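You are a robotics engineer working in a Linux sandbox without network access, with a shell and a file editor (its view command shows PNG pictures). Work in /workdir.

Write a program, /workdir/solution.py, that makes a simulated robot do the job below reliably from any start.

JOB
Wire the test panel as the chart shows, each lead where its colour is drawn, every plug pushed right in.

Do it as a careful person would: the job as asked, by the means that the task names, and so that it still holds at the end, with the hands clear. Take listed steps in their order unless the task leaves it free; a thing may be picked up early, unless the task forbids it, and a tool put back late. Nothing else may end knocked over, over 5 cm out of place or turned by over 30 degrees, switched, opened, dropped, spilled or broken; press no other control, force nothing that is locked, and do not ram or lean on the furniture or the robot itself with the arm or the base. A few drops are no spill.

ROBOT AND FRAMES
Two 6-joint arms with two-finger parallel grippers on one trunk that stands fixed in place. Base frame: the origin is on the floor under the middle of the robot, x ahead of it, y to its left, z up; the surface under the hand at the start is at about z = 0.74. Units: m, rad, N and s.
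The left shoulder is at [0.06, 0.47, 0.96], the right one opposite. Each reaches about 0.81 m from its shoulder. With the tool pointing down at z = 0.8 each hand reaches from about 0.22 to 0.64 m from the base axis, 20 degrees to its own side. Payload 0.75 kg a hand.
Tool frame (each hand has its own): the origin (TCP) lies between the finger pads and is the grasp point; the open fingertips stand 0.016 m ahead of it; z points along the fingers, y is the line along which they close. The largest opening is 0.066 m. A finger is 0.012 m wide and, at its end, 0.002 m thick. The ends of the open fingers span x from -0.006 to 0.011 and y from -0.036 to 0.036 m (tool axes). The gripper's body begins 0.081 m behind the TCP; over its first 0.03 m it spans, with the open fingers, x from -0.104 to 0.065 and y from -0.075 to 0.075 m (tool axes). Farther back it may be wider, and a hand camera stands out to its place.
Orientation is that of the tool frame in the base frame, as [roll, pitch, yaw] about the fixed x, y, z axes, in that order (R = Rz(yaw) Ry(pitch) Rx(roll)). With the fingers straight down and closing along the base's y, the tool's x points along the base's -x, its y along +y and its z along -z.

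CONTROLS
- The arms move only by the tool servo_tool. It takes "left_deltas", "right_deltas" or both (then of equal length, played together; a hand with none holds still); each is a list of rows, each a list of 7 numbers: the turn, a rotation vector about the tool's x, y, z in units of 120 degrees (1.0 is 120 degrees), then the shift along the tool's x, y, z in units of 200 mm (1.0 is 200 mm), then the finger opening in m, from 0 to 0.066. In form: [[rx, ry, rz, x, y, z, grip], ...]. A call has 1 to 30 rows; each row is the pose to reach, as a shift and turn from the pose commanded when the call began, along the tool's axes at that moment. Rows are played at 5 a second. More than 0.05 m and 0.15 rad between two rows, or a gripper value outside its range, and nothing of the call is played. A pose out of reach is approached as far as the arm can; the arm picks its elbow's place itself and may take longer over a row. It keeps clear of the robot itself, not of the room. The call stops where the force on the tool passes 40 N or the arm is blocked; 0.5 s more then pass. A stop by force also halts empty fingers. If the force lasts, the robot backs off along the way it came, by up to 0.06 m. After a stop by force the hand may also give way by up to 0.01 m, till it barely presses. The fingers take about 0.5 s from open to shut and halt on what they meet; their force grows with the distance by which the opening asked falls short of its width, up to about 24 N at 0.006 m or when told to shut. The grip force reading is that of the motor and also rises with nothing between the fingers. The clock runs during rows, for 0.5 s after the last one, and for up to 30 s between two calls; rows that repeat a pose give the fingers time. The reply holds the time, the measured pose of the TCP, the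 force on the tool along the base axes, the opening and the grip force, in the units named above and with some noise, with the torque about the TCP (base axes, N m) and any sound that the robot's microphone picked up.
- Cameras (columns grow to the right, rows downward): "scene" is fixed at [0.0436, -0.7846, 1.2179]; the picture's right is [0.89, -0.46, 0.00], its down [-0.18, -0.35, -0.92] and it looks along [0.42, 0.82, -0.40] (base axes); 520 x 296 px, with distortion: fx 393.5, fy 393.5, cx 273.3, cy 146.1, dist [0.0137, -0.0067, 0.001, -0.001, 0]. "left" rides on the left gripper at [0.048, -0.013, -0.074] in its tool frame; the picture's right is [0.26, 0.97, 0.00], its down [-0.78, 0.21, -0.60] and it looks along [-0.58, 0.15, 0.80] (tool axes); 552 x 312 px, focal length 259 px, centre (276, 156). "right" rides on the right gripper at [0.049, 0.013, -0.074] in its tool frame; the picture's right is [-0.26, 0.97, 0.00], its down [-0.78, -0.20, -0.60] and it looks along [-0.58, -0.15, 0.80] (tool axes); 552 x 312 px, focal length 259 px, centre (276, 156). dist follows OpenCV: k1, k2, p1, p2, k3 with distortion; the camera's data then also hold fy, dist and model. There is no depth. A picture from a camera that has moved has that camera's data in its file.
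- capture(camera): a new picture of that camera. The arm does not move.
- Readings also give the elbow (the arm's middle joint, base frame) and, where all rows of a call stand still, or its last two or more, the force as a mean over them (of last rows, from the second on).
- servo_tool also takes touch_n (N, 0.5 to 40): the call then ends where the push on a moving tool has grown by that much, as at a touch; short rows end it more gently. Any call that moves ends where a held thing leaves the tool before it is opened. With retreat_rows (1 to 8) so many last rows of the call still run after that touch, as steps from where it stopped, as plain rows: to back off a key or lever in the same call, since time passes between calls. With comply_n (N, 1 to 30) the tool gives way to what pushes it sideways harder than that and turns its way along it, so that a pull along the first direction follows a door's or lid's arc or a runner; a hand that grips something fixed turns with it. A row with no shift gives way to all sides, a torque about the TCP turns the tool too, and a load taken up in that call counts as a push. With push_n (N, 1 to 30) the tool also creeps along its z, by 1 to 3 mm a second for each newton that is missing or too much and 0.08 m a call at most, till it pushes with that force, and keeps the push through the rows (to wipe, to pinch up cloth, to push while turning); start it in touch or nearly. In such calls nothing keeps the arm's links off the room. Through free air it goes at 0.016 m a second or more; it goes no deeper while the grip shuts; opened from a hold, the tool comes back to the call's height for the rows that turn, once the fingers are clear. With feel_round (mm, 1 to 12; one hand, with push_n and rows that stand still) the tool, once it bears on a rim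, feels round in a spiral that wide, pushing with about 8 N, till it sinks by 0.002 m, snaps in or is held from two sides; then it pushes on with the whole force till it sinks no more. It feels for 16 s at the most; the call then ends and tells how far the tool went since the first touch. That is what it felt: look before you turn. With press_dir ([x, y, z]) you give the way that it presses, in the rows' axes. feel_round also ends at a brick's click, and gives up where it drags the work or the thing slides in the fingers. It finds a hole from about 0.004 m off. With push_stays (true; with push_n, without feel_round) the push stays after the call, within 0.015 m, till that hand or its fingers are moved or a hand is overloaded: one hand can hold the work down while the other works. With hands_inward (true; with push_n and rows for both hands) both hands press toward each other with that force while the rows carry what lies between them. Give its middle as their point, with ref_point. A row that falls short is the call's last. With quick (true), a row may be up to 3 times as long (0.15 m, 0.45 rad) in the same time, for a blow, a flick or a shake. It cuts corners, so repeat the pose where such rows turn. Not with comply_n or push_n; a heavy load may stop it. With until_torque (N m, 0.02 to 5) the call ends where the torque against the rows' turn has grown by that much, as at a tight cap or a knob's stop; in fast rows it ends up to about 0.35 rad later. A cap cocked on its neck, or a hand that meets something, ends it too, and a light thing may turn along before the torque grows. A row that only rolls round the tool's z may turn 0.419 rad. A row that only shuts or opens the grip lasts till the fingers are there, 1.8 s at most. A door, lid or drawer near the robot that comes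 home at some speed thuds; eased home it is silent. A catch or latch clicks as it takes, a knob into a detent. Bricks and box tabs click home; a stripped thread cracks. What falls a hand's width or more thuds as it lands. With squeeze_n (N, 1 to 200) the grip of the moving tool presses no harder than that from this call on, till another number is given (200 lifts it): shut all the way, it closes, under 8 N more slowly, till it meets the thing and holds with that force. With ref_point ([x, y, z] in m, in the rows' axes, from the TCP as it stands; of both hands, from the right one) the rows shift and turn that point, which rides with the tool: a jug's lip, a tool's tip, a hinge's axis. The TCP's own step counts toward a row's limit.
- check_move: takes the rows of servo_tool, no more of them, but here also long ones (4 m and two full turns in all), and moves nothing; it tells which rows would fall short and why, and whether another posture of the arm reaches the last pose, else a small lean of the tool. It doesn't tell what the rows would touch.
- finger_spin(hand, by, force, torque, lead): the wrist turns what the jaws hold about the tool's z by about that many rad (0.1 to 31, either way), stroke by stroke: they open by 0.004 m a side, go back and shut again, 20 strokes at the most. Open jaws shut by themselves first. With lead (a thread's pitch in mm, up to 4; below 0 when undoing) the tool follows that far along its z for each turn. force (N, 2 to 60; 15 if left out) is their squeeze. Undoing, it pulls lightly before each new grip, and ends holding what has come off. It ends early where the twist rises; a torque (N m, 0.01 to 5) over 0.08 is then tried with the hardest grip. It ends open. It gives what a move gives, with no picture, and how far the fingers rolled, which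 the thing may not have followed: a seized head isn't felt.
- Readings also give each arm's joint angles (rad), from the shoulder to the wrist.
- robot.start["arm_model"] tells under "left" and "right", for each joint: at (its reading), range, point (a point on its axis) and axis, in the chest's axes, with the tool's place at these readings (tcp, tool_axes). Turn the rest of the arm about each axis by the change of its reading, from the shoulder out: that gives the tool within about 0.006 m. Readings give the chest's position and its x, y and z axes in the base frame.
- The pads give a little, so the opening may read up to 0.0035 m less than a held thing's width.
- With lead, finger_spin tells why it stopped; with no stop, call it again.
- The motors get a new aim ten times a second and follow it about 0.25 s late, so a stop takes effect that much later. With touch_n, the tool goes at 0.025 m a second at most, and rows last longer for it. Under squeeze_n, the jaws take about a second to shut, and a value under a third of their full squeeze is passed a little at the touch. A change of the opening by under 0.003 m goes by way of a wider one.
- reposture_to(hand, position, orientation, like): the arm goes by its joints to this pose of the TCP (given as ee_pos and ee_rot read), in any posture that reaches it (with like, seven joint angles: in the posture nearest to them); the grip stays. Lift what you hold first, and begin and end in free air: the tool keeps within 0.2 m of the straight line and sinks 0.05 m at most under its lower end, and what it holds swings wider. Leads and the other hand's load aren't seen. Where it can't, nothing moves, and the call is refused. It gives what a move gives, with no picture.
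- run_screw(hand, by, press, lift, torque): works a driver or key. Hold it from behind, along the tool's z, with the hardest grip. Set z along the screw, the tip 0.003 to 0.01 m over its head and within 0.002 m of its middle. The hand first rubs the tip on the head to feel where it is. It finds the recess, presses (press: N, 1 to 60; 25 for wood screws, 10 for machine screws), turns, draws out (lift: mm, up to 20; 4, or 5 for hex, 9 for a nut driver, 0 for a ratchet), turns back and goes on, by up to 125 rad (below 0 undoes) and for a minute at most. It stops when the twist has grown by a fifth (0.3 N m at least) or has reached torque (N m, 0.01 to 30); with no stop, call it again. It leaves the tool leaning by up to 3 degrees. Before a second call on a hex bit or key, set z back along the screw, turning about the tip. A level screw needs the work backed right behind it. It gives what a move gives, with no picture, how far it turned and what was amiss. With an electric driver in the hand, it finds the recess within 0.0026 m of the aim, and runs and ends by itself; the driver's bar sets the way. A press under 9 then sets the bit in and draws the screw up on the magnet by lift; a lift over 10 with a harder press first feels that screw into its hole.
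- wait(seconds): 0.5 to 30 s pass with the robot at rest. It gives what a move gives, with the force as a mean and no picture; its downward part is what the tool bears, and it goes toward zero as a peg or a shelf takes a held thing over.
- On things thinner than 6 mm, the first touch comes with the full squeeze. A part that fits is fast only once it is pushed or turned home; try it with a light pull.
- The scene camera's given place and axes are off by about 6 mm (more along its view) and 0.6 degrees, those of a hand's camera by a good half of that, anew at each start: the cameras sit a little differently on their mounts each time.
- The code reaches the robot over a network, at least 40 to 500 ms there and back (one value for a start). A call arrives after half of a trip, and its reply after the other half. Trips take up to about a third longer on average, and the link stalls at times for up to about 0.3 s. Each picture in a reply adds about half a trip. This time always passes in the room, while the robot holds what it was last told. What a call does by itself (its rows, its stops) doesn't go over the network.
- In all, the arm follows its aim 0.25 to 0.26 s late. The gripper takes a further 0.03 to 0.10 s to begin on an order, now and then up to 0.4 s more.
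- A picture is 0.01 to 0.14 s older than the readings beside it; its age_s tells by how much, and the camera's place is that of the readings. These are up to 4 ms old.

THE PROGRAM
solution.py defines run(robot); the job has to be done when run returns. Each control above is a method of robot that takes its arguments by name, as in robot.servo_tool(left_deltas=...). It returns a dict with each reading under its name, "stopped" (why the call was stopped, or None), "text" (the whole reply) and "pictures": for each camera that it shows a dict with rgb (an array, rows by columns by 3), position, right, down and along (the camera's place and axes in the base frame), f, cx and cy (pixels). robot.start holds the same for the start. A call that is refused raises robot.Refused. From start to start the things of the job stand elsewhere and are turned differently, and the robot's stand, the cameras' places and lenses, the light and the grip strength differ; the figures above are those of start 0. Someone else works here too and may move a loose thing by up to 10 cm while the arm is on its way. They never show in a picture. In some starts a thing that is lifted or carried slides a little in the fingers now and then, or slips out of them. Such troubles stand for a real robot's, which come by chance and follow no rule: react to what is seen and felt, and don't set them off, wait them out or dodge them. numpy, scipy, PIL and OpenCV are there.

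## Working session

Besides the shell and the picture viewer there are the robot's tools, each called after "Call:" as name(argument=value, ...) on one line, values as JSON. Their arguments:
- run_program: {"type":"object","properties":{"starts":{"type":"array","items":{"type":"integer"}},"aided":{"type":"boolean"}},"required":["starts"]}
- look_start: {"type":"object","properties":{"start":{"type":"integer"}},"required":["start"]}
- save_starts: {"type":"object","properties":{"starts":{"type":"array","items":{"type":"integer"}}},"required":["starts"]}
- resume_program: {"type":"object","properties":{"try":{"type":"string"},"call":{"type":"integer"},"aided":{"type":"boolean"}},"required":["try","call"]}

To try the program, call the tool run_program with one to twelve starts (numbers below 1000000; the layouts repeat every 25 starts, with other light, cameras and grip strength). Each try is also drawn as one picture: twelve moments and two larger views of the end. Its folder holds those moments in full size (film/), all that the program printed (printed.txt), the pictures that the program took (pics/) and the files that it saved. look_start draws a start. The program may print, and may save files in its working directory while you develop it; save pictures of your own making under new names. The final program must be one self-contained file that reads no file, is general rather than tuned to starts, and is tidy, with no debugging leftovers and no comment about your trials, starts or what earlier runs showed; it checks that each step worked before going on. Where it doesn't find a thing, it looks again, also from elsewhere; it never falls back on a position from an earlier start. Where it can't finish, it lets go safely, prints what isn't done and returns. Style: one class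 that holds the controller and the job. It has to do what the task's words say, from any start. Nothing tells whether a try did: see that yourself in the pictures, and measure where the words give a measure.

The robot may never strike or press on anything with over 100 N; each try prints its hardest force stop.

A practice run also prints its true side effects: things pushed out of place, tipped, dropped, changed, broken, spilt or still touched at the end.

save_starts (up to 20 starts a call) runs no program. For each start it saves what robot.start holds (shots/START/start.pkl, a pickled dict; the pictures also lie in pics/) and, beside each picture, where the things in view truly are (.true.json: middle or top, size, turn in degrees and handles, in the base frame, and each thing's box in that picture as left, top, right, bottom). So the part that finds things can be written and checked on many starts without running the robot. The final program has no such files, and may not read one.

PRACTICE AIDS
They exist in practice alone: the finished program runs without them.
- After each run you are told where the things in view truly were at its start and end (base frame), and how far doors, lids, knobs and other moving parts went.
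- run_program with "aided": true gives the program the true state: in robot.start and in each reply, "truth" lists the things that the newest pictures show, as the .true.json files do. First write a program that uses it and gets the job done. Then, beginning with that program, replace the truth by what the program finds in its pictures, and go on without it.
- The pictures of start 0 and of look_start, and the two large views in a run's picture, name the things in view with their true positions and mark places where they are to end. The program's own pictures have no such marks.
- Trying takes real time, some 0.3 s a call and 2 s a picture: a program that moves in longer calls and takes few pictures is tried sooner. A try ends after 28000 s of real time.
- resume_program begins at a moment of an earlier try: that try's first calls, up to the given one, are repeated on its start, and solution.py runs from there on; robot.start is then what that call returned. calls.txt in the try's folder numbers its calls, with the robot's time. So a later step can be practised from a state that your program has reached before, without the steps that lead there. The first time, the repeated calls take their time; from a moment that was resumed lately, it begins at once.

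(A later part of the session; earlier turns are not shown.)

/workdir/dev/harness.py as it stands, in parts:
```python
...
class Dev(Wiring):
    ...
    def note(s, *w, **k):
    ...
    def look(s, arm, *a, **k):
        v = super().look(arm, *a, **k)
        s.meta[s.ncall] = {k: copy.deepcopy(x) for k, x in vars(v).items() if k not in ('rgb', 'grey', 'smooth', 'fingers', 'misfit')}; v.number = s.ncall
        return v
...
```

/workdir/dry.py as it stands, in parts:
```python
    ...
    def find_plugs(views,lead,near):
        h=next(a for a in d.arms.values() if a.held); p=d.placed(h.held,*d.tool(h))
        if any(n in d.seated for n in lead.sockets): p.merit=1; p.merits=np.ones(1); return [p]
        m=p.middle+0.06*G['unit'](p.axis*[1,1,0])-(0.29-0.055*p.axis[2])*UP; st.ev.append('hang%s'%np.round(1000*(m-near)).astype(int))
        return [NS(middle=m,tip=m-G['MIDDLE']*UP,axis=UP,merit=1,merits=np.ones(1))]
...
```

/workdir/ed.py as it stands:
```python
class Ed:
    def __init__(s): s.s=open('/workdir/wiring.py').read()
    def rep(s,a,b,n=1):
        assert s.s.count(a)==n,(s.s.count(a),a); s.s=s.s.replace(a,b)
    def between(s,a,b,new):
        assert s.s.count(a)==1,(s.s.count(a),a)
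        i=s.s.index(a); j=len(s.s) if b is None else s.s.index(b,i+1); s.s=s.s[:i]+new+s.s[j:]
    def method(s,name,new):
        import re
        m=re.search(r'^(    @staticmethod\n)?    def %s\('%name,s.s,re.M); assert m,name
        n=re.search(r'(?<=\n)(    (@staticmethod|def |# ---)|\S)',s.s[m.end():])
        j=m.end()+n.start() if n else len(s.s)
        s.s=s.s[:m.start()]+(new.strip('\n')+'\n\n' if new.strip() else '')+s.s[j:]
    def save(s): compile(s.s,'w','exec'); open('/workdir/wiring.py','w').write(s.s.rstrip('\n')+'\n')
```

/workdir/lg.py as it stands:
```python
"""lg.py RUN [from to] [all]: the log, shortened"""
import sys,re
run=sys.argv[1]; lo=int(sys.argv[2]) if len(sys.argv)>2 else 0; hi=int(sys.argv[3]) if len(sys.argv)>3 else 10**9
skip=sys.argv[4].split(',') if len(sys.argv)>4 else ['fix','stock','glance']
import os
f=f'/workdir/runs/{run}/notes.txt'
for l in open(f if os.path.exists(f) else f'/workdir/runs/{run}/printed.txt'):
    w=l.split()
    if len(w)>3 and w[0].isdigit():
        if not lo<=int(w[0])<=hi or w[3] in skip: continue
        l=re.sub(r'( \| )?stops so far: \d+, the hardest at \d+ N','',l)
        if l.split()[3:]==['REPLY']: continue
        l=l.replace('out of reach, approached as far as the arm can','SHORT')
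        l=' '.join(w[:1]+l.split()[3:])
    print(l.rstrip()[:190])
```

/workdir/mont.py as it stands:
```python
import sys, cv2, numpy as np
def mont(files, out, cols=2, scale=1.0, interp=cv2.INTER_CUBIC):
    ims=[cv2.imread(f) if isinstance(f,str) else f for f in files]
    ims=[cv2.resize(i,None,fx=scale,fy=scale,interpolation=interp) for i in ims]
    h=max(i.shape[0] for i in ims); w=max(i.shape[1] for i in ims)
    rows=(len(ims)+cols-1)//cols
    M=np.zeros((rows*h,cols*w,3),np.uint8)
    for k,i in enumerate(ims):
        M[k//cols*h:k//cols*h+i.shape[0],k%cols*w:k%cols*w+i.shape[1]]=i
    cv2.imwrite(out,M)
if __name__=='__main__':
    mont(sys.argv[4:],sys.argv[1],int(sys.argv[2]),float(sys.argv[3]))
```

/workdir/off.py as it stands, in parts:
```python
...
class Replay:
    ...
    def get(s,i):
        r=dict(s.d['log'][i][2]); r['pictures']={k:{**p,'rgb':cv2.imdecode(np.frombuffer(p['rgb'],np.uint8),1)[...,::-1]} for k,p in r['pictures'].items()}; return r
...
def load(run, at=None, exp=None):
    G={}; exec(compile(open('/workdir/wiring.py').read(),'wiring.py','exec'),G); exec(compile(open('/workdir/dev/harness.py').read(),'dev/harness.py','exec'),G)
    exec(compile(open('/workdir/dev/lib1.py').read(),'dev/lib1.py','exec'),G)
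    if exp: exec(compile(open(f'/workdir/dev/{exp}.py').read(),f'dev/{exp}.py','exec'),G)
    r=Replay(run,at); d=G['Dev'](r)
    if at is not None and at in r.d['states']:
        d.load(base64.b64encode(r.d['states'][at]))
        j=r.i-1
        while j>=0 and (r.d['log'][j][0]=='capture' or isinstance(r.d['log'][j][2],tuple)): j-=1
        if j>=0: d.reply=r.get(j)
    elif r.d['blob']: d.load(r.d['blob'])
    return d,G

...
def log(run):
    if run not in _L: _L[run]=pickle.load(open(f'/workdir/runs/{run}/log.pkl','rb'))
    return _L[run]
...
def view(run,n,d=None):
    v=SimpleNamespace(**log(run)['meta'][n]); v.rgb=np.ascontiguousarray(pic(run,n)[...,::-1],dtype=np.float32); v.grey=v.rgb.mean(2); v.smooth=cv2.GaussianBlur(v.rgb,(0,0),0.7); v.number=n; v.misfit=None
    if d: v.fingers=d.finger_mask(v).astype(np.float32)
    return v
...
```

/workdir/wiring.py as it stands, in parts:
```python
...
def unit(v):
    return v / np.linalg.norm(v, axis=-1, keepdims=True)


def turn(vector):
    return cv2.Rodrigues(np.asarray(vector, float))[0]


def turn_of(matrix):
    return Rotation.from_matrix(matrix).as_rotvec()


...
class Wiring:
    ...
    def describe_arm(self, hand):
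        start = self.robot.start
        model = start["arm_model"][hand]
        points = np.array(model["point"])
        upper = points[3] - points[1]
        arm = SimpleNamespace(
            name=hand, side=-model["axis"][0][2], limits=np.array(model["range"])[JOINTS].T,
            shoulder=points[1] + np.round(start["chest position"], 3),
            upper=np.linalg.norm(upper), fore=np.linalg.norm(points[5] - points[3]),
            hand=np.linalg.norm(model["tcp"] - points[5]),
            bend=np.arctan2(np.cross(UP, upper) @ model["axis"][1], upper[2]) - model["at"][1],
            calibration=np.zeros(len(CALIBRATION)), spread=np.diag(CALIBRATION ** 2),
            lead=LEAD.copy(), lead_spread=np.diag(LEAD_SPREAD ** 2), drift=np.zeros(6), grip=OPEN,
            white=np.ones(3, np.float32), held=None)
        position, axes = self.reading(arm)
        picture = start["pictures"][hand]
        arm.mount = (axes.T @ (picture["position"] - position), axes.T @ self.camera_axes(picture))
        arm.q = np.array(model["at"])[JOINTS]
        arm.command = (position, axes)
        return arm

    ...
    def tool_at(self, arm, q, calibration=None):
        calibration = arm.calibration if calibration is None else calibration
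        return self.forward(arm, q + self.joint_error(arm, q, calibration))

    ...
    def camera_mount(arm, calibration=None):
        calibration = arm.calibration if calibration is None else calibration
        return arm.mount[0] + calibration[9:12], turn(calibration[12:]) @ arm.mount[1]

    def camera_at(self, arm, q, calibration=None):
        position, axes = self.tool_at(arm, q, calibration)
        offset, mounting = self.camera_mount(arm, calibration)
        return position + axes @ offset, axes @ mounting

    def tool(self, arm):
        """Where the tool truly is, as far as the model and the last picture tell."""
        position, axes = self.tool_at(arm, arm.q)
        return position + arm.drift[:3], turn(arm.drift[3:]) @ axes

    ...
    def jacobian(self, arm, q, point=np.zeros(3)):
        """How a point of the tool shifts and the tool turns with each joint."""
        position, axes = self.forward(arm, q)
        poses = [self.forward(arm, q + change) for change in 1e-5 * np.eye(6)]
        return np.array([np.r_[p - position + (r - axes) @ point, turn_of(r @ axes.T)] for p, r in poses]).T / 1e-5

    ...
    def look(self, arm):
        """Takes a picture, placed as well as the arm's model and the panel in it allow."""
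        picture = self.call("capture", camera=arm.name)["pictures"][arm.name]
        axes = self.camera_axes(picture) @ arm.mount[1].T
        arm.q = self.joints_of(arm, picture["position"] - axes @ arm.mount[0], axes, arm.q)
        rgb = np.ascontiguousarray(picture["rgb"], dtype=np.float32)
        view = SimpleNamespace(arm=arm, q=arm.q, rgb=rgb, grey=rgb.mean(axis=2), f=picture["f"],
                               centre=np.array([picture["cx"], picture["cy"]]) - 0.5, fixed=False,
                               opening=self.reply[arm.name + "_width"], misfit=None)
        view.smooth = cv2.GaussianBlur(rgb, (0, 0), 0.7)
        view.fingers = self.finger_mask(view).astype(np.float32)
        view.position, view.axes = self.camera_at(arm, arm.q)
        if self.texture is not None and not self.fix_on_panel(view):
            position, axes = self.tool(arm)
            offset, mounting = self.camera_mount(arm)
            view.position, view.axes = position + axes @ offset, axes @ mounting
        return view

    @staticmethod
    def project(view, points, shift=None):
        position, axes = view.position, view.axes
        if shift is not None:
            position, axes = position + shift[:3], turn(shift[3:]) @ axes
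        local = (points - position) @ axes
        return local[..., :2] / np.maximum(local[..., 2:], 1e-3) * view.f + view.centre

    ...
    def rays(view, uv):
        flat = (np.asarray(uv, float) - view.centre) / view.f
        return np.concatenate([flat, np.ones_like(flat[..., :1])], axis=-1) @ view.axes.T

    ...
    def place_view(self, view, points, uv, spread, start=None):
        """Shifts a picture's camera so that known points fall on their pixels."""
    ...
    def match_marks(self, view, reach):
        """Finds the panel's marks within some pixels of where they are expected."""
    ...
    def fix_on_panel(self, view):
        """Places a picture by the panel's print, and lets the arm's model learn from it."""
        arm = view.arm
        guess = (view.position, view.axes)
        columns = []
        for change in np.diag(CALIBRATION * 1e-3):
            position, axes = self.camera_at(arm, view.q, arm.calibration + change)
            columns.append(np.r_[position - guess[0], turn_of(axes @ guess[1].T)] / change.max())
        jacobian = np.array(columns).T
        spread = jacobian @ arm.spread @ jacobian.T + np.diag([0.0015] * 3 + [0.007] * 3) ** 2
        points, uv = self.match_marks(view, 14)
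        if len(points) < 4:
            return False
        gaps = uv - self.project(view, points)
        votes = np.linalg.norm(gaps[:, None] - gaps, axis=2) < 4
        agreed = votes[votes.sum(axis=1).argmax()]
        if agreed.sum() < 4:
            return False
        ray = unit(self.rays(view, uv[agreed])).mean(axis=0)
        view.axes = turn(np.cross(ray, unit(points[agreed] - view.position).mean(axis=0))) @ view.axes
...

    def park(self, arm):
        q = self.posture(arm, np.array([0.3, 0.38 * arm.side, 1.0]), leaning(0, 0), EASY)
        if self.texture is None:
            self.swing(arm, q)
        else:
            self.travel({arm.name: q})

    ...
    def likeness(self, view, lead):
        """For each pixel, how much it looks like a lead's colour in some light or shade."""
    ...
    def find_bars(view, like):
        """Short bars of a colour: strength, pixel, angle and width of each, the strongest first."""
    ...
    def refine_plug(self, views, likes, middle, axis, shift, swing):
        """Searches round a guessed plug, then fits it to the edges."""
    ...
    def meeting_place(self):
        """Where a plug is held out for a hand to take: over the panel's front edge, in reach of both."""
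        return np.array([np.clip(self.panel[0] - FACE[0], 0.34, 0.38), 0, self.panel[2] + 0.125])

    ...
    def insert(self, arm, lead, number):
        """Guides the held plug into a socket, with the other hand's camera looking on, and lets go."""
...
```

View /workdir/v/b.png

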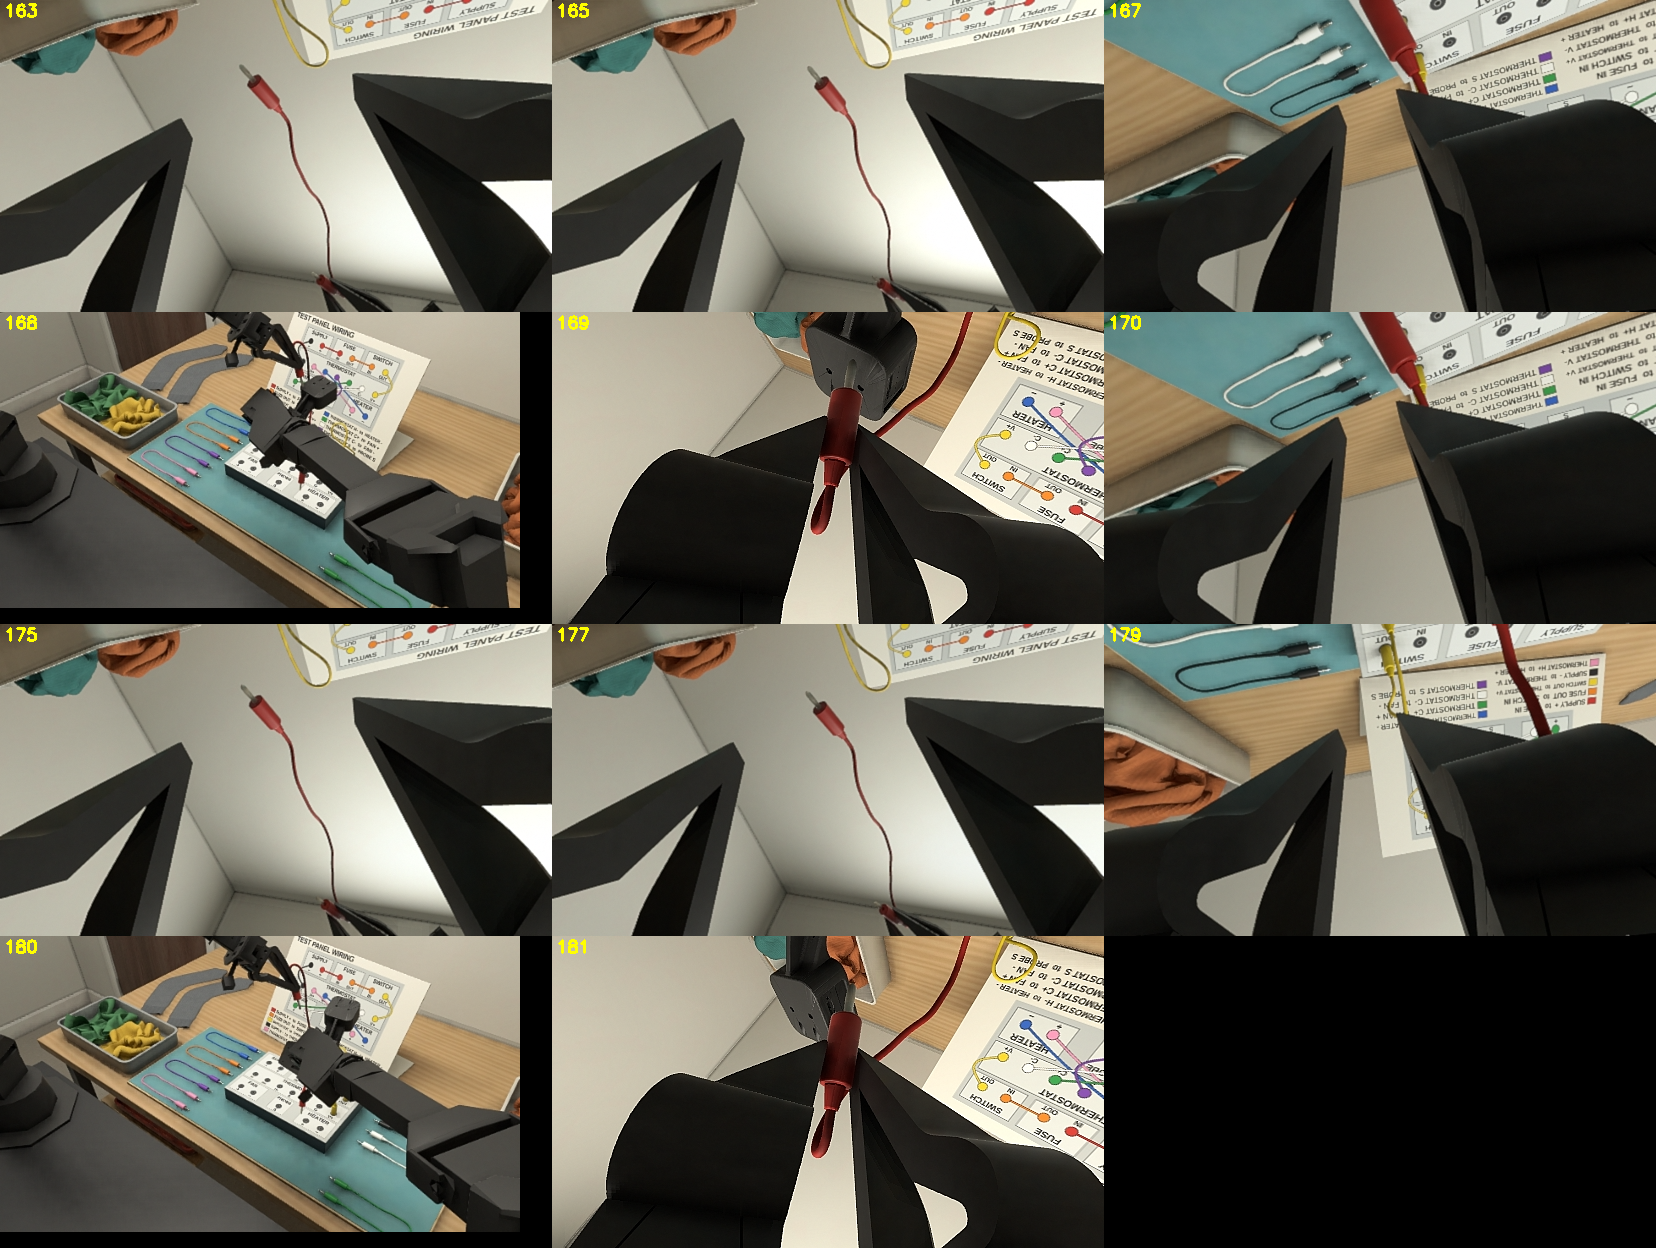

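View /workdir/v/a.png

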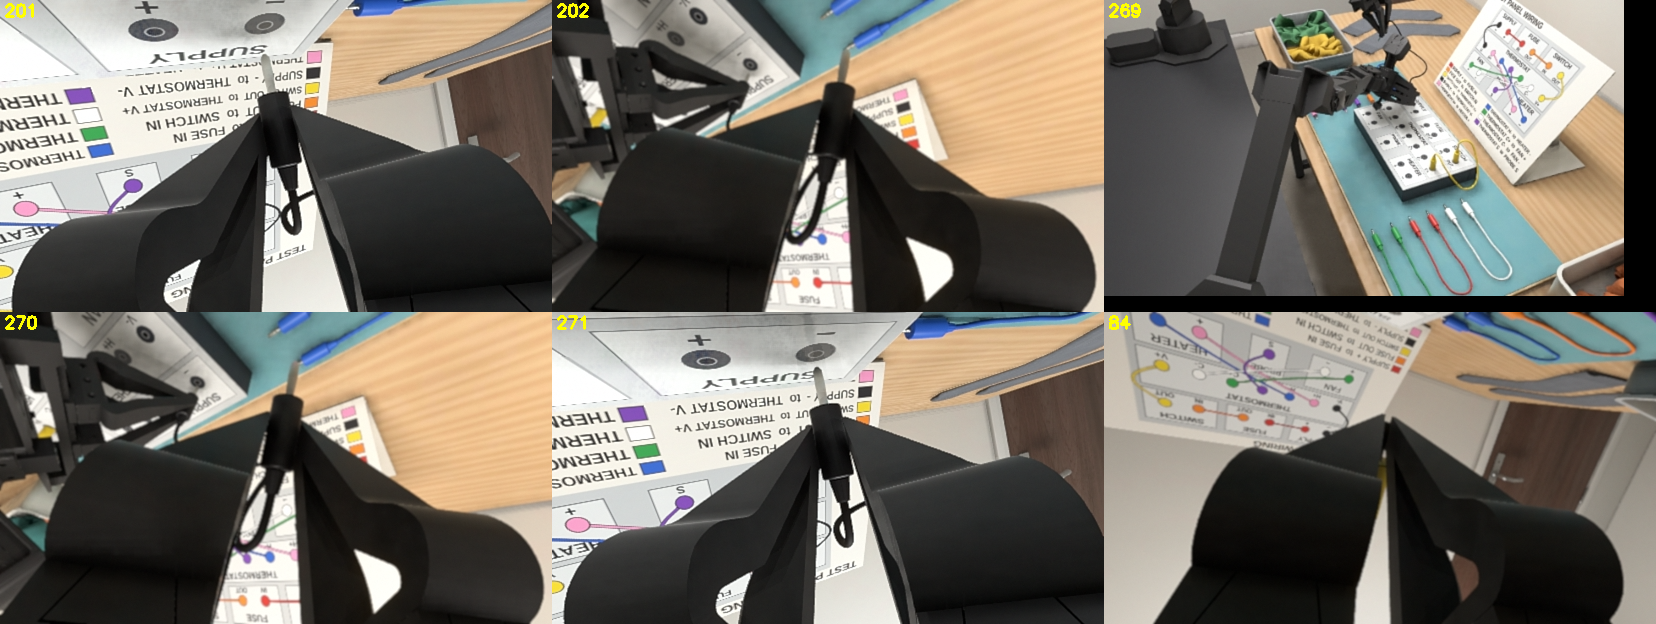

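```bash
cd /workdir && python lg.py 035_start2 110 140 stock | cut -c1-150; cat > tr.py <<'E'
"""tr.py RUN colour from to: true plug centres at the captures"""
import off, sys, numpy as np
L=off.log(sys.argv[1])
for n in range(int(sys.argv[3]),min(int(sys.argv[4]),len(L['log'])+L['first'])+1):
    e=L['log'][n-1-L['first']]
    if e[0]=='capture': print(n,e[1]['camera'],[(x.get('centre'), x.get('tilt')) for x in (e[2].get('truth') or []) if sys.argv[2]+' test plug' in str(x)])
E
python tr.py 035_start2 yellow 110 140; python off.py 035_start2 3 1 114-129 239
```

```text
112 MARK (5, 12)
112 insert 12 right 5
114 fix right 12 12 [0.1902 0.0448 -0.0217] [0.0237 0.1541 0.2391] 0.05562
114 hold [26.8 -0.2 30.9] 44.8 [0.2731] was [25.7 0.4 31.2] 39.1 2.224
116 fix right 14 14 [0.0667 -0.3056 0.4736] [0.1134 0.3704 0.3007] 0.1029
117 fix left 18 18 [-0.4198 0.1718 0.037] [0.0433 -0.1519 -0.0051] 0.09618
117 hold [27.1 -0 30.7] 44.76 [0.3203] was [26.8 -0.2 30.9] 44.8 0.862
117 stereo [26.6 -0.8 31.7] 43.42 [0.3308 0.2648] moved [-0.154 -0.6191 0.7732]
120 hover [0.7 0.7 5.1] 0.48 0.6273
121 dip [-0.9 -2.5 -6.1] [-1.6, -2.9, 2.3]
123 fix right 12 12 [0.6556 -0.2083 0.644] [0.1962 0.4543 0.3744] 0.1063
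123 hold [23.6 0.2 28.4] 43.22 [0.3597] was [26.6 -0.8 31.7] 43.42 12.21
123 push 0 [1.3 0.4 -7.3] [0.9, 3.2, 3.7]
125 fix right 14 14 [0.619 -0.2936 0.6625] [0.142 0.4218 0.2851] 0.1101
125 hold [19.2 0.2 26.2] 40.2 [0.2794] was [23.6 0.2 28.4] 43.22 13
125 push 3 [4.7 0.7 -6.6] [1.7, 1.6, 8.3]
128 fix right 14 14 [0.5333 0.0719 0.1196] [0.1452 0.3937 0.287] 0.1766
129 fix left 17 17 [-0.5515 0.0191 0.0808] [0.1065 -0.1257 -0.0501] 0.08408
129 hold [19.6 0.1 29.2] 36.81 [0.2716] was [19.2 0.2 26.2] 40.2 7.532
129 stereo [20.3 -0.6 27.6] 37.47 [0.2937 0.1102] moved [0.7 -0.6 -1.5]
132 hover [0.5 1 5.7] 0.5171 0.6273
133 dip [-0.8 -1.4 -4.9] [-1.3, -3.6, 2.8]
135 fix right 10 10 [0.7053 0.0333 0.3475] [0.0758 0.3391 0.253] 0.06694
135 hold [18.2 0.3 27.6] 36.34 [0.2764] was [19.6 0.1 29.2] 36.81 5.724
135 push 0 [1.4 -1 -8.8] [0.3, 2.3, 3.2]
137 fix right 10 10 [0.3742 -0.0986 0.4809] [-0.0155 0.3351 0.2538] 0.107
137 hold [17.3 0.2 25] 37.67 [0.2602] was [18.2 0.3 27.6] 36.34 7.597
137 push 3 [1.5 -1.1 -10.7] [-5.2, -7.6, 9.2]
139 fix right 11 11 [0.2467 -0.3035 0.7753] [-0.0173 0.2816 0.2365] 0.1032
139 hold [14.3 0.2 24.4] 33.94 [0.2758] was [17.3 0.2 25] 37.67 7.826
139 push 7 [4.8 -0.2 -9.3] [-3.6, -3.6, 21.3]
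114 right [([0.495, -0.044, 0.803], 0), ([0.44, -0.044, 0.851], 59)]
116 right [([0.495, -0.044, 0.803], 0), ([0.436, -0.043, 0.833], 53)]
117 left [([0.495, -0.044, 0.803], 0), ([0.436, -0.043, 0.833], 53)]
123 right [([0.495, -0.044, 0.803], 0), ([0.437, -0.045, 0.809], 54)]
125 right [([0.495, -0.044, 0.803], 0), ([0.438, -0.044, 0.806], 61)]
128 right [([0.495, -0.044, 0.803], 0), ([0.435, -0.047, 0.819], 65)]
129 left [([0.495, -0.044, 0.803], 0), ([0.435, -0.047, 0.82], 65)]
135 right [([0.495, -0.044, 0.803], 0), ([0.436, -0.046, 0.805], 69)]
137 right [([0.495, -0.044, 0.803], 0), ([0.437, -0.046, 0.801], 74)]
139 right [([0.495, -0.044, 0.803], 0), ([0.438, -0.045, 0.801], 77)]
```

View /workdir/v/a.png

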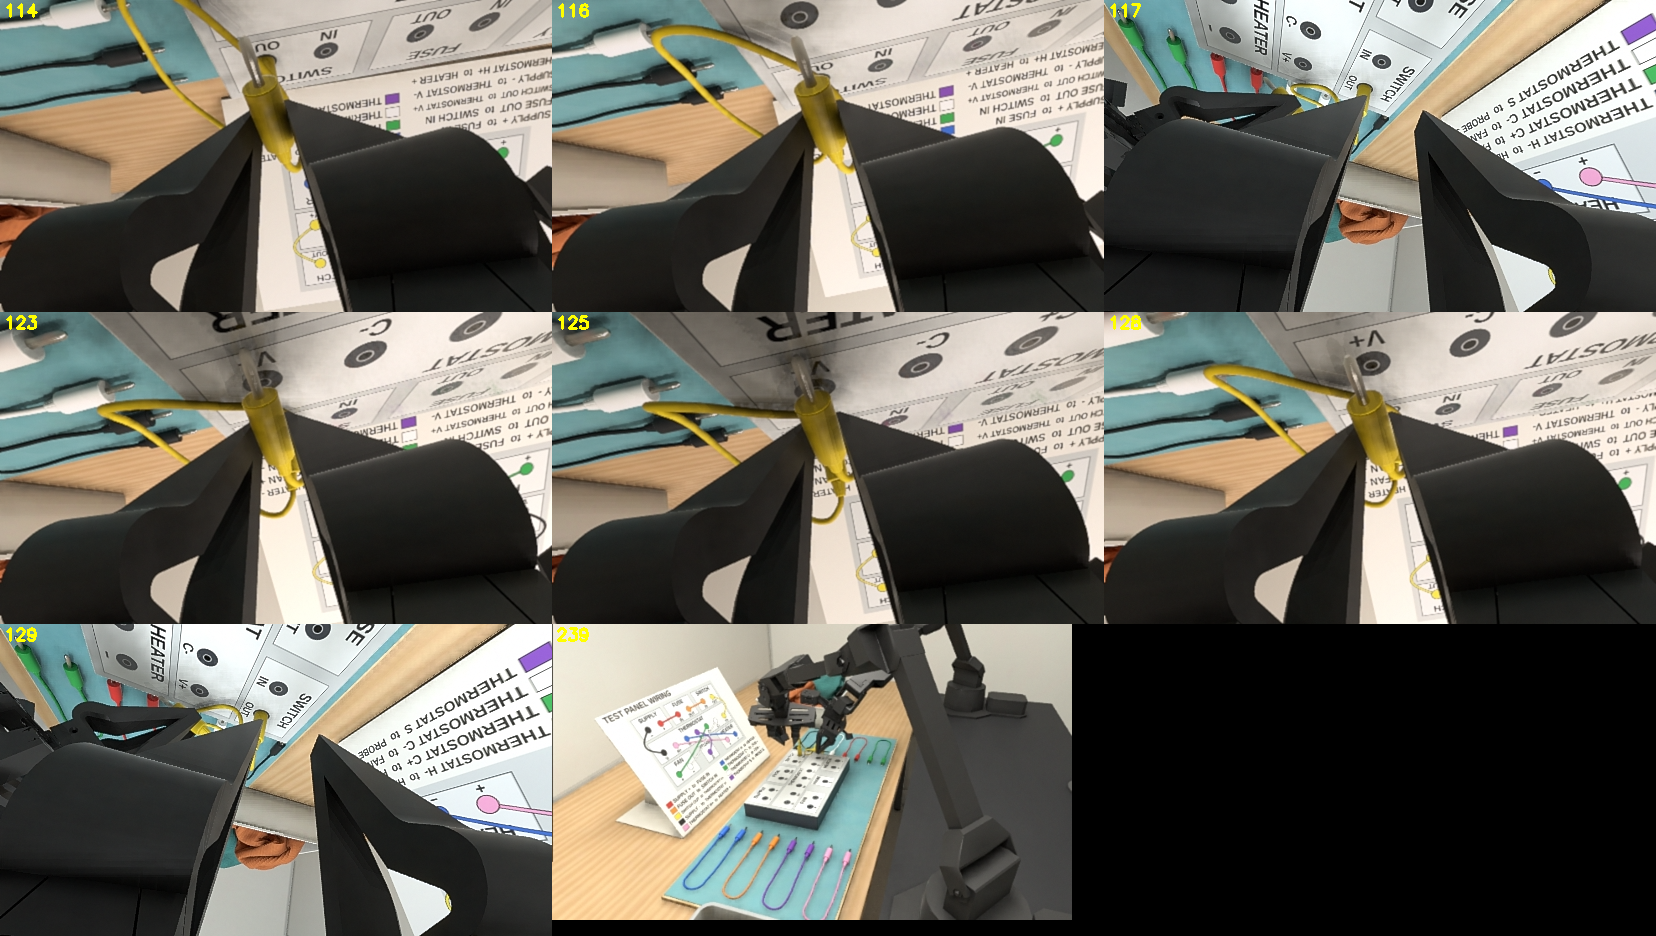

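```bash
cd /workdir && python tr.py 035_start2 yellow 66 112; python lg.py 035_start2 90 100 stock,fix; python off.py 035_start2 3 1 70-110
```

```text
66 left [([0.27, 0.133, 0.781], 91), ([0.312, 0.13, 0.757], 90)]
70 right [([0.33, -0.018, 1.146], 24), ([0.374, -0.023, 0.909], 3)]
72 right [([0.33, -0.018, 1.146], 24), ([0.374, -0.023, 0.909], 3)]
75 right [([0.328, -0.02, 1.147], 24), ([0.326, 0.065, 0.925], 5)]
76 scene [([0.328, -0.02, 1.147], 24), ([0.326, 0.079, 0.925], 3)]
77 left [([0.328, -0.02, 1.147], 24), ([0.326, 0.081, 0.926], 4)]
78 right [([0.328, -0.02, 1.147], 24), ([0.326, 0.083, 0.926], 4)]
83 right [([0.333, -0.021, 1.149], 25), ([0.358, -0.012, 0.9], 4)]
85 right [([0.333, -0.021, 1.149], 25), ([0.358, -0.012, 0.9], 4)]
87 right [([0.334, -0.021, 1.149], 24), ([0.358, -0.012, 0.9], 4)]
89 right [([0.334, -0.021, 1.149], 24), ([0.358, -0.012, 0.9], 4)]
91 right [([0.334, -0.021, 1.149], 24), ([0.358, -0.012, 0.9], 4)]
93 right [([0.334, -0.021, 1.149], 24), ([0.357, -0.011, 0.899], 27)]
96 left [([0.495, -0.043, 0.846], 2), ([0.482, -0.148, 0.903], 78)]
98 left [([0.496, -0.042, 0.831], 6), ([0.482, -0.148, 0.902], 78)]
99 right [([0.496, -0.042, 0.831], 6), ([0.482, -0.148, 0.902], 78)]
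105 left [([0.495, -0.044, 0.81], 1), ([0.482, -0.149, 0.9], 78)]
107 left [([0.495, -0.044, 0.807], 1), ([0.482, -0.149, 0.9], 78)]
91 plug [0.3537 -0.0165 0.9039] [0.0235 -0.0443 0.9987] [0.6456] 0.8866 [-0.1173 -0.3582 0.0043] miss [0.9 0.3 -1.6]
92 width 0.011
93 hold [25.7 0.4 31.2] 39.1 [0.4819] was [24.5 0 29.2] 43.04 7.633
93 MARK (5, 12)
93 insert 5 left -30
96 hold [26.4 0.2 31] 50.97 [0.4692] was [25.1 0.1 32.9] 46.48 1.975
99 hold [26.5 0.2 30.9] 51.27 [0.4932] was [26.4 0.2 31] 50.97 0.08787
99 stereo [24.9 -0.3 32.3] 45.83 [0.544 0.3329] moved [-1.5 -0.5 1.3]
```

View /workdir/v/a.png

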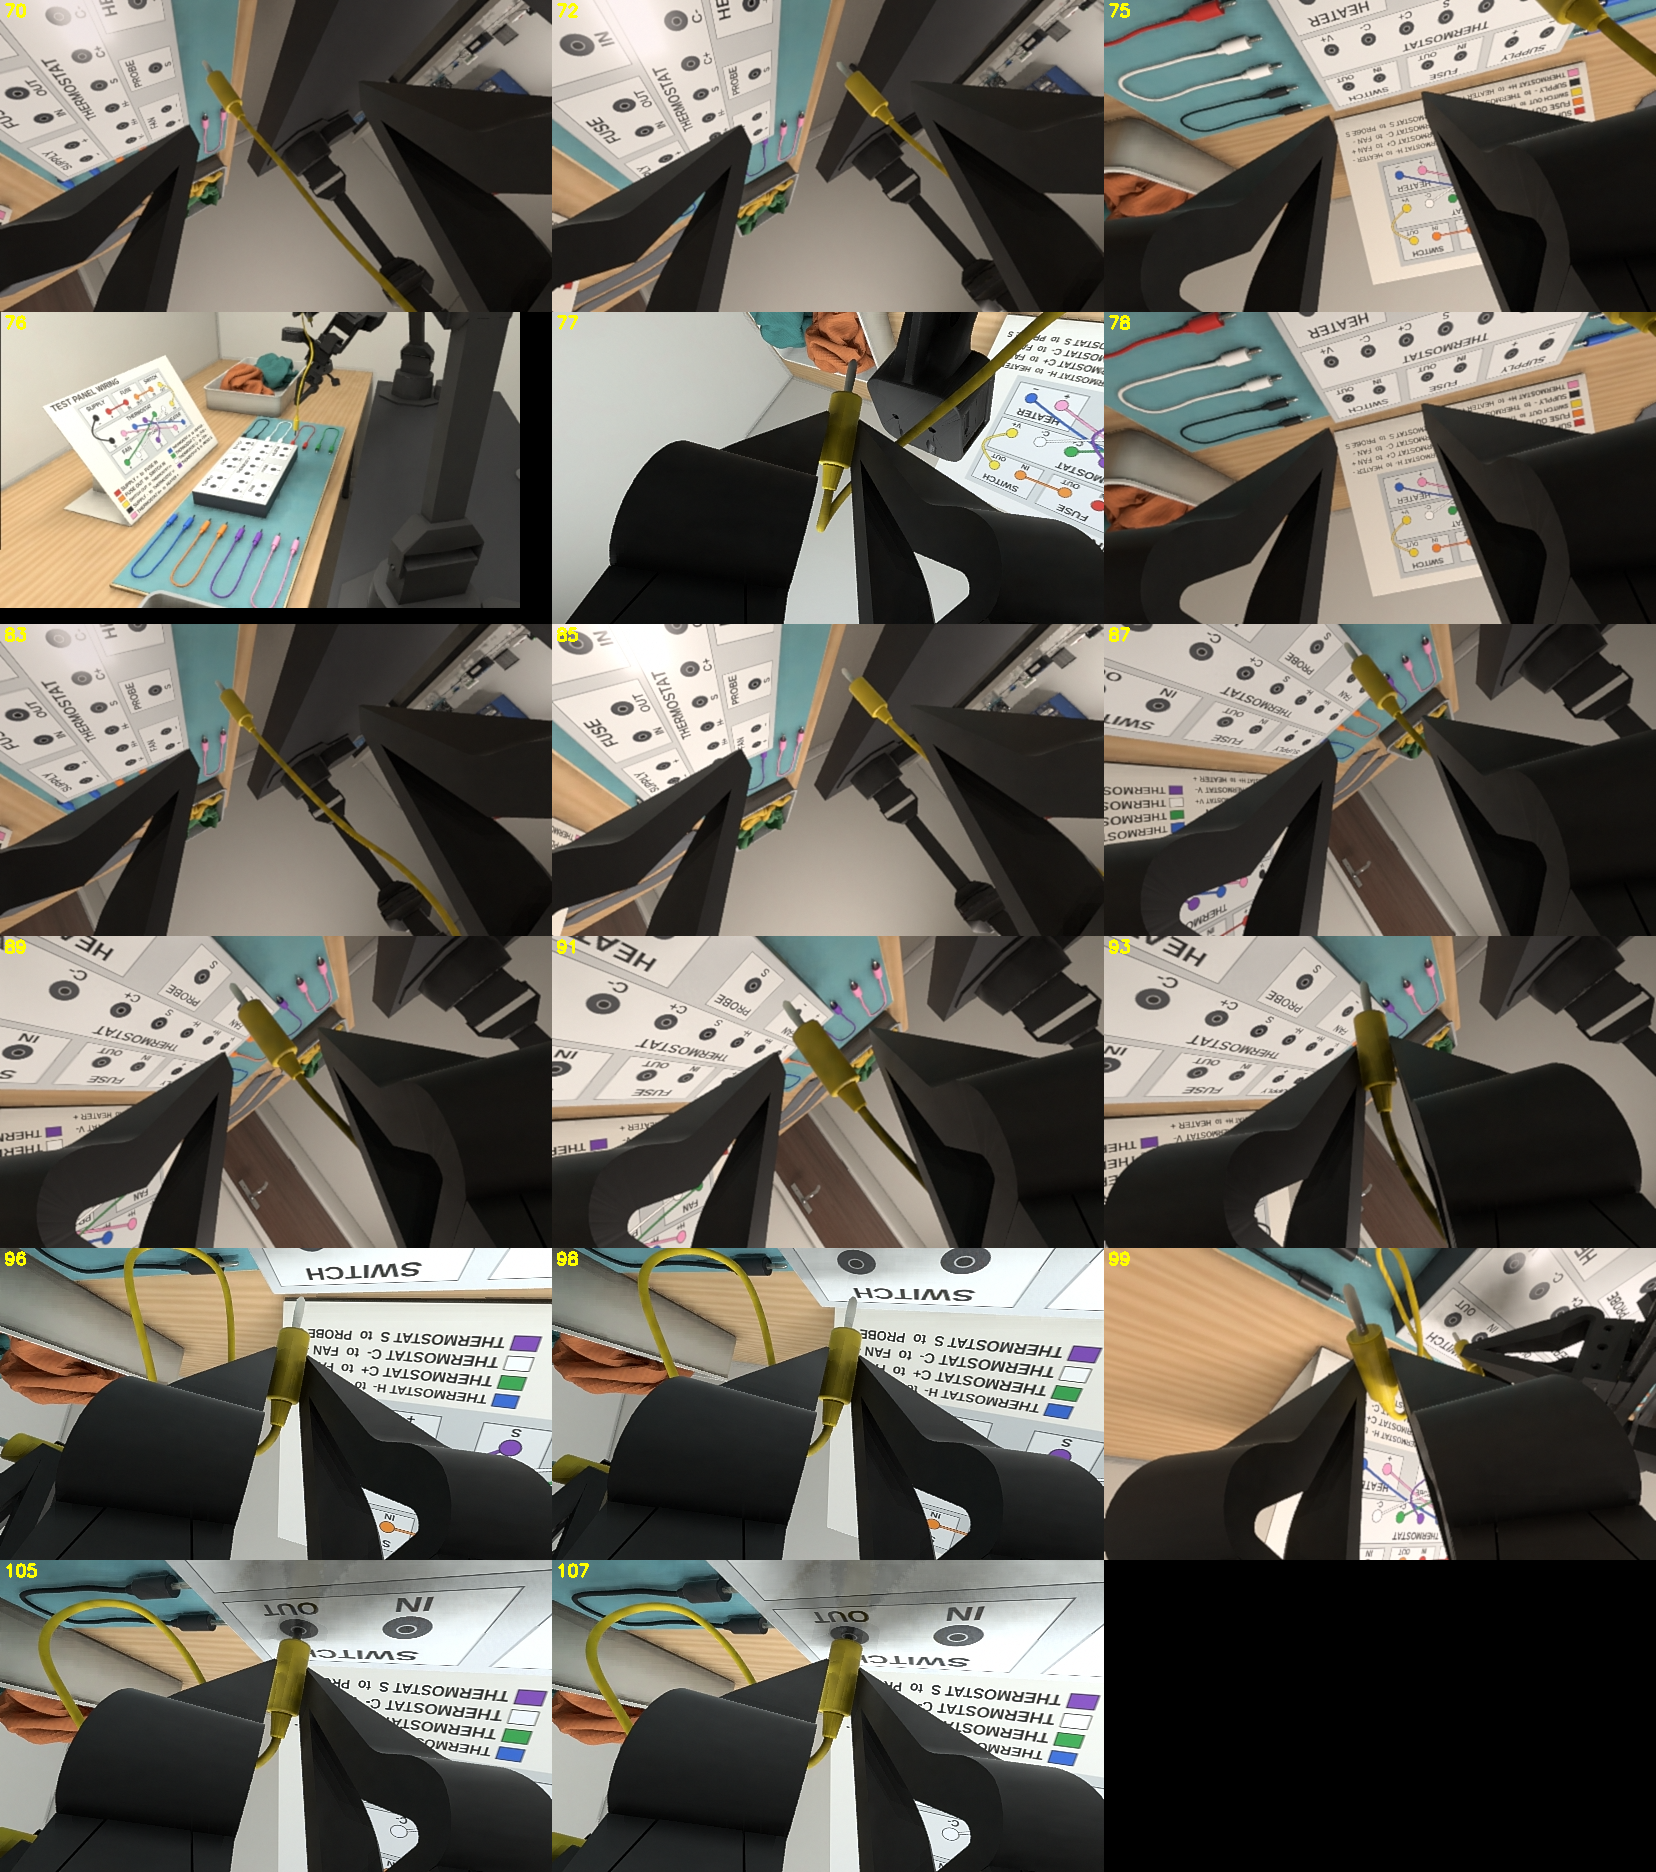

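```bash
cd /workdir && python lg.py 035_start2 66 76 stock; python lg.py 035_start0 72 92 stock; cat > /tmp/t2.py <<'E'
import sys; sys.path.insert(0,'/workdir')
import off, numpy as np, cv2
from types import SimpleNamespace as NS
run='035_start2'
d,G=off.load(run,66); d.quiet=True
lead=[l for l in d.leads if l.sockets==(5,12)][0]
vs=[off.view(run,n,d) for n in (70,72)]
likes=[d.likeness(v,lead) for v in vs]
for v in vs: print(v.position.round(3), v.fixed)
p=d.refine_plug(vs,likes,np.array([0.372,-0.025,0.912]),np.array([0,0,1.]),0.004,0.1); print(p.middle,p.axis,p.merits,p.support)
for v,l in zip(vs,likes): print([(round(float(b[0]),2),b[1].round().tolist(),round(b[2],2),b[3]) for b in d.find_bars(v,l)[:5]])
print(d.meeting_place())
for p in d.find_plugs(vs,lead,d.meeting_place()): print(p.middle,p.axis,p.merits)
E
python /tmp/t2.py
```

```text
66 hold [25.1 0.1 32.9] 46.48 [0.5575] was [24.2 -0 33.8] 45.23 1.742
66 MARK (5, 12)
70 fix right 38 39 [0.9484 -0.3294 0.7928] [-0.3203 -0.0789 0.0811] 0.1581
72 in air [([0.36, -0.002, 0.907], [0.26, -0.44, 0.86], [0.44, 0.64]), ([0.367, -0.011, 0.915], [-0.35, 0.34, 0.87], [0.23, 0.74])]
72 air grasp right 0.4705 44 [0.4743 0.0464 -0.8791]
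75 fix right 44 44 [0.7 -1.7 0.8] [0.2034 0.3713 0.2704] 0.1245
75 TROUBLE a plug is not where it was seen
77 in air [([0.391, -0.007, 0.902], [0.0, 0.0, 1.0], [0.91, 0.92])]
77 air grasp left 0.2625 85 [0.9771 0.1924 -0.0914]
80 TROUBLE a plug is not where it was seen
84 MARK (5, 12)
90 in air [([0.374, -0.01, 0.901], [-0.12, -0.04, 0.99], [0.92, 0.91]), ([0.381, 0.01, 0.897], [-0.25, -0.52, 0.82], [0.21, 0.81])]
90 air grasp left 0.271 85 [-0.6095 -0.7691 -0.1924]
92 plug [0.3749 -0.0092 0.902] [-0.1133 -0.062 0.9916] [0.5475] 0.9226 [1.118 1.071 0.606] miss [0.5 1.7 46.4]
[ 0.43  -0.167  1.004] True
[ 0.476 -0.139  0.973] False
[ 0.3697 -0.0243  0.9108] [ 0.0331 -0.0152  0.9993] [0.8331 0.0605] [0.6245 0.1114]
[(0.75, [218.0, 82.0], np.float64(0.79), 16), (0.68, [219.0, 82.0], np.float64(0.79), 21), (0.68, [216.0, 80.0], np.float64(1.05), 12), (0.6, [379.0, 276.0], np.float64(1.05), 9), (0.59, [357.0, 254.0], np.float64(0.79), 9)]
[(0.72, [313.0, 93.0], np.float64(0.79), 21), (0.67, [316.0, 99.0], np.float64(0.79), 28), (0.65, [304.0, 84.0], np.float64(0.79), 16), (0.64, [347.0, 129.0], np.float64(0.79), 9), (0.63, [320.0, 102.0], np.float64(0.79), 16)]
[0.348  0.     0.9179]
[ 0.3596 -0.0022  0.9071] [ 0.256  -0.4363  0.8626] [0.4422 0.6418]
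[ 0.3671 -0.0109  0.9152] [-0.3529  0.3404  0.8716] [0.2284 0.7402]
[ 0.3615 -0.004   0.8935] [ 0.1371 -0.1858  0.973 ] [0.7279 0.1411]
[ 0.3724 -0.0307  0.9163] [-0.35    0.8769  0.3294] [0.7368 0.0672]
[0.342  0.0351 0.8635] [-0.05   -0.1498  0.9874] [0.7254 0.    ]
```

```bash
cd /workdir && cat >> /tmp/t2.py <<'E'
v=vs[1]
print(v.q, vs[0].q, v.arm.q, v.arm.drift)
L=off.log(run)
for n in (69,71): print(L['log'][n-1][2]['right_joint angles'], L['log'][n-1][2]['t'], len(L['log'][n-1][1]['right_deltas']))
print({k:x for k,x in L['log'][71][2]['pictures']['right'].items() if k!='rgb'})
for reach in (14,30):
    pts,uv=d.match_marks(v,reach); print(reach,len(pts)); print((uv-d.project(v,pts)).round(1).tolist())
E
python /tmp/t2.py | tail -9
```

```text
[0.342  0.0351 0.8635] [-0.05   -0.1498  0.9874] [0.7254 0.    ]
[ 0.591   1.0586  0.4352  0.8223  1.8125 -1.088 ] [ 0.5951  0.6914  1.0234  0.7759  1.6465 -1.2613] [ 0.591   1.0586  0.4352  0.8223  1.8125 -1.088 ] [0. 0. 0. 0. 0. 0.]
[0.597, 0.689, 0.0, 1.026, 0.773, 1.646, -1.262] 146.1 18
[0.592, 1.056, 0.0, 0.433, 0.82, 1.812, -1.089] 148.5 7
{'position': array([ 0.472 , -0.1231,  0.9697]), 'right': array([-0.8161, -0.1495,  0.5582]), 'down': array([0.4654, 0.4026, 0.7883]), 'along': array([-0.3425,  0.9032, -0.2589]), 'f': 258.6, 'cx': 276.0, 'cy': 156.0, 'age_s': 0.036}
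14 11
[[-1.8, 3.3], [-5.9, -1.8], [-7.5, -5.8], [-9.6, -12.3], [-2.8, 13.2], [-4.3, 9.0], [-2.6, 2.2], [-4.8, -2.3], [-1.4, 12.5], [-7.1, -6.2], [-9.4, -12.2]]
30 34
[[-19.7, -9.0], [0.8, 21.1], [0.7, 23.6], [-5.9, -1.8], [0.2, 17.7], [-0.0, 19.4], [-0.2, 21.8], [0.1, 14.1], [-0.2, 14.9], [-0.9, 17.2], [0.3, 19.8], [0.3, 19.3], [1.0, 24.3], [0.2, 21.0], [0.3, 18.7], [-0.5, 13.9], [0.2, 20.4], [0.1, 21.9], [-18.9, -9.0], [0.5, 20.6], [-0.5, 17.3], [-4.8, -2.3], [0.4, 22.6], [1.0, 23.2], [0.0, 22.7], [-0.6, 18.2], [-0.2, 17.4], [0.3, 23.1], [-0.9, 21.2], [-1.4, 17.0], [-0.3, 19.1], [-20.9, -13.6], [10.3, 25.3], [1.0, 18.7]]
```

```bash
cd /workdir && cat > /tmp/e2.py <<'E'
import sys; sys.path.insert(0,'/workdir')
from ed import Ed
e=Ed()
e.between('''        points, uv = self.match_marks(view, 14)
''','''    def park(self, arm):''','''        points, uv = next(filter(None, (self.agreeing_marks(view, reach, 4 * spread) for reach in (14, 32))), ([], []))
        start = np.r_[view.position - guess[0], turn_of(view.axes @ guess[1].T)]
        view.position, view.axes = guess
        if not len(points):
            return False
        shift, remaining, good = self.place_view(view, points, uv, spread, start)
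        gain = arm.spread @ jacobian.T @ np.linalg.inv(spread)
        trust = min(1, 12 / (shift @ np.linalg.solve(spread, shift)))
        arm.calibration = arm.calibration + 0.5 * trust * gain @ shift
        arm.spread = arm.spread - 0.3 * trust * gain @ (spread - remaining) @ gain.T
        self.note("fix", arm.name, good.sum(), len(points), 1000 * shift[:3], np.degrees(shift[3:]),
                  np.sqrt(np.mean((self.project(view, points) - uv) ** 2)))
        return True

    def agreeing_marks(self, view, reach, spread):
        """Turns a picture's camera onto the marks found within a reach; gives those that agree, or None."""
        guess = (view.position, view.axes)
        points, uv = self.match_marks(view, reach)
        gaps = uv - self.project(view, points)
        votes = np.linalg.norm(gaps[:, None] - gaps, axis=2) < 4
        if len(points) >= 4 and votes.sum(axis=1).max() >= 4:
            agreed = votes[votes.sum(axis=1).argmax()]
            ray = unit(self.rays(view, uv[agreed])).mean(axis=0)
            view.axes = turn(np.cross(ray, unit(points[agreed] - view.position).mean(axis=0))) @ view.axes
            self.place_view(view, points, uv, spread)
            points, uv = self.match_marks(view, 4)
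            if len(points) >= 4:
                self.place_view(view, points, uv, spread)
                good = np.linalg.norm(self.project(view, points) - uv, axis=1) < 1.2
                if good.sum() >= max(4, 0.55 * len(good)):
                    return points[good], uv[good]
        view.position, view.axes = guess
        return None

    def fix_by_few(self, view):
        """Places a picture as the last one was, corrected by whatever marks it shows."""
        position, axes = self.tool(view.arm)
        offset, mounting = self.camera_mount(view.arm)
        view.position, view.axes = guess = position + axes @ offset, axes @ mounting
        points, uv = self.match_marks(view, 9)
        if len(points) >= 2:
            good = self.place_view(view, points, uv, np.diag([0.001] * 3 + [0.004] * 3) ** 2)[2]
            self.note("few", view.arm.name, good.sum(), len(good), 1000 * (view.position - guess[0]))
            if good.sum() >= max(2, 0.6 * len(good)):
                return True
        view.position, view.axes = guess
        return False

''')
e.rep('''        if self.texture is not None and not self.fix_on_panel(view):
            position, axes = self.tool(arm)
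            offset, mounting = self.camera_mount(arm)
            view.position, view.axes = position + axes @ offset, axes @ mounting
        return view
''','''        if self.texture is not None and (self.fix_on_panel(view) or self.fix_by_few(view)):
            offset, mounting = self.camera_mount(arm)
            axes, model = view.axes @ mounting.T, self.tool_at(arm, arm.q)
            arm.drift = np.r_[view.position - axes @ offset - model[0], turn_of(axes @ model[1].T)]
            view.fixed = True
        arm.view = view
        return view
''')
e.rep('white=np.ones(3, np.float32), held=None)','white=np.ones(3, np.float32), held=None, view=None)')
e.save()
s=open('/workdir/dev/harness.py').read()
s=s.replace("""        s.meta[s.ncall] = {k""","""        arm.view = SimpleNamespace(arm=arm, grey=np.zeros(v.grey.shape, np.uint8), f=v.f, centre=v.centre, opening=v.opening)
        s.meta[s.ncall] = {k""")
open('/workdir/dev/harness.py','w').write(s)
E
python /tmp/e2.py; cat > /tmp/t3.py <<'E'
import sys; sys.path.insert(0,'/workdir')
import off, numpy as np, cv2
def refix(run,at,ns):
    d,G=off.load(run,at)
    for n in ns:
        v=off.view(run,n,d); a=v.arm; v.position,v.axes=d.camera_at(a,v.q)
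        print(n,d.fix_on_panel(v) or d.fix_by_few(v), len(d.match_marks(v,5)[0]))
refix('035_start2',66,(70,72))
refix('035_start8',196,(199,201,218,227,235,271))
E
python /tmp/t3.py
```

```text
  66   132     0 fix right 37 38 [0.8045 -0.2689 0.6308] [-0.2233 -0.0589 0.0278] 0.1505
70 True 38
  66   132     1 fix right 34 34 [-3.1 -3.5 -7.5] [-1.7 1.3 0.4] 0.1331
72 True 34
199 False 1
 196   308     0 few right 3 3 [0.3624 -0.6903 0.2585]
201 True 3
 196   308     0 few right 3 3 [0.0215 -0.5996 0.3414]
218 True 3
 196   308     1 few right 4 4 [-0.0324 -0.7508 0.3109]
227 True 3
 196   308     1 few right 2 2 [0.2376 -0.7506 0.509]
235 True 3Traceback (most recent call last):
  File "/tmp/t3.py", line 9, in <module>
    refix('035_start8',196,(199,201,218,227,235,271))
    ~~~~~^^^^^^^^^^^^^^^^^^^^^^^^^^^^^^^^^^^^^^^^^^^^
  File "/tmp/t3.py", line 6, in refix
    v=off.view(run,n,d); a=v.arm; v.position,v.axes=d.camera_at(a,v.q)
  File "/workdir/off.py", line 45, in view
    v=SimpleNamespace(**log(run)['meta'][n]); v.rgb=np.ascontiguousarray(pic(run,n)[...,::-1],dtype=np.float32); v.grey=v.rgb.mean(2); v.smooth=cv2.GaussianBlur(v.rgb,(0,0),0.7); v.number=n; v.misfit=None
                        ~~~~~~~~~~~~~~~~^^^
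KeyError: 271
```

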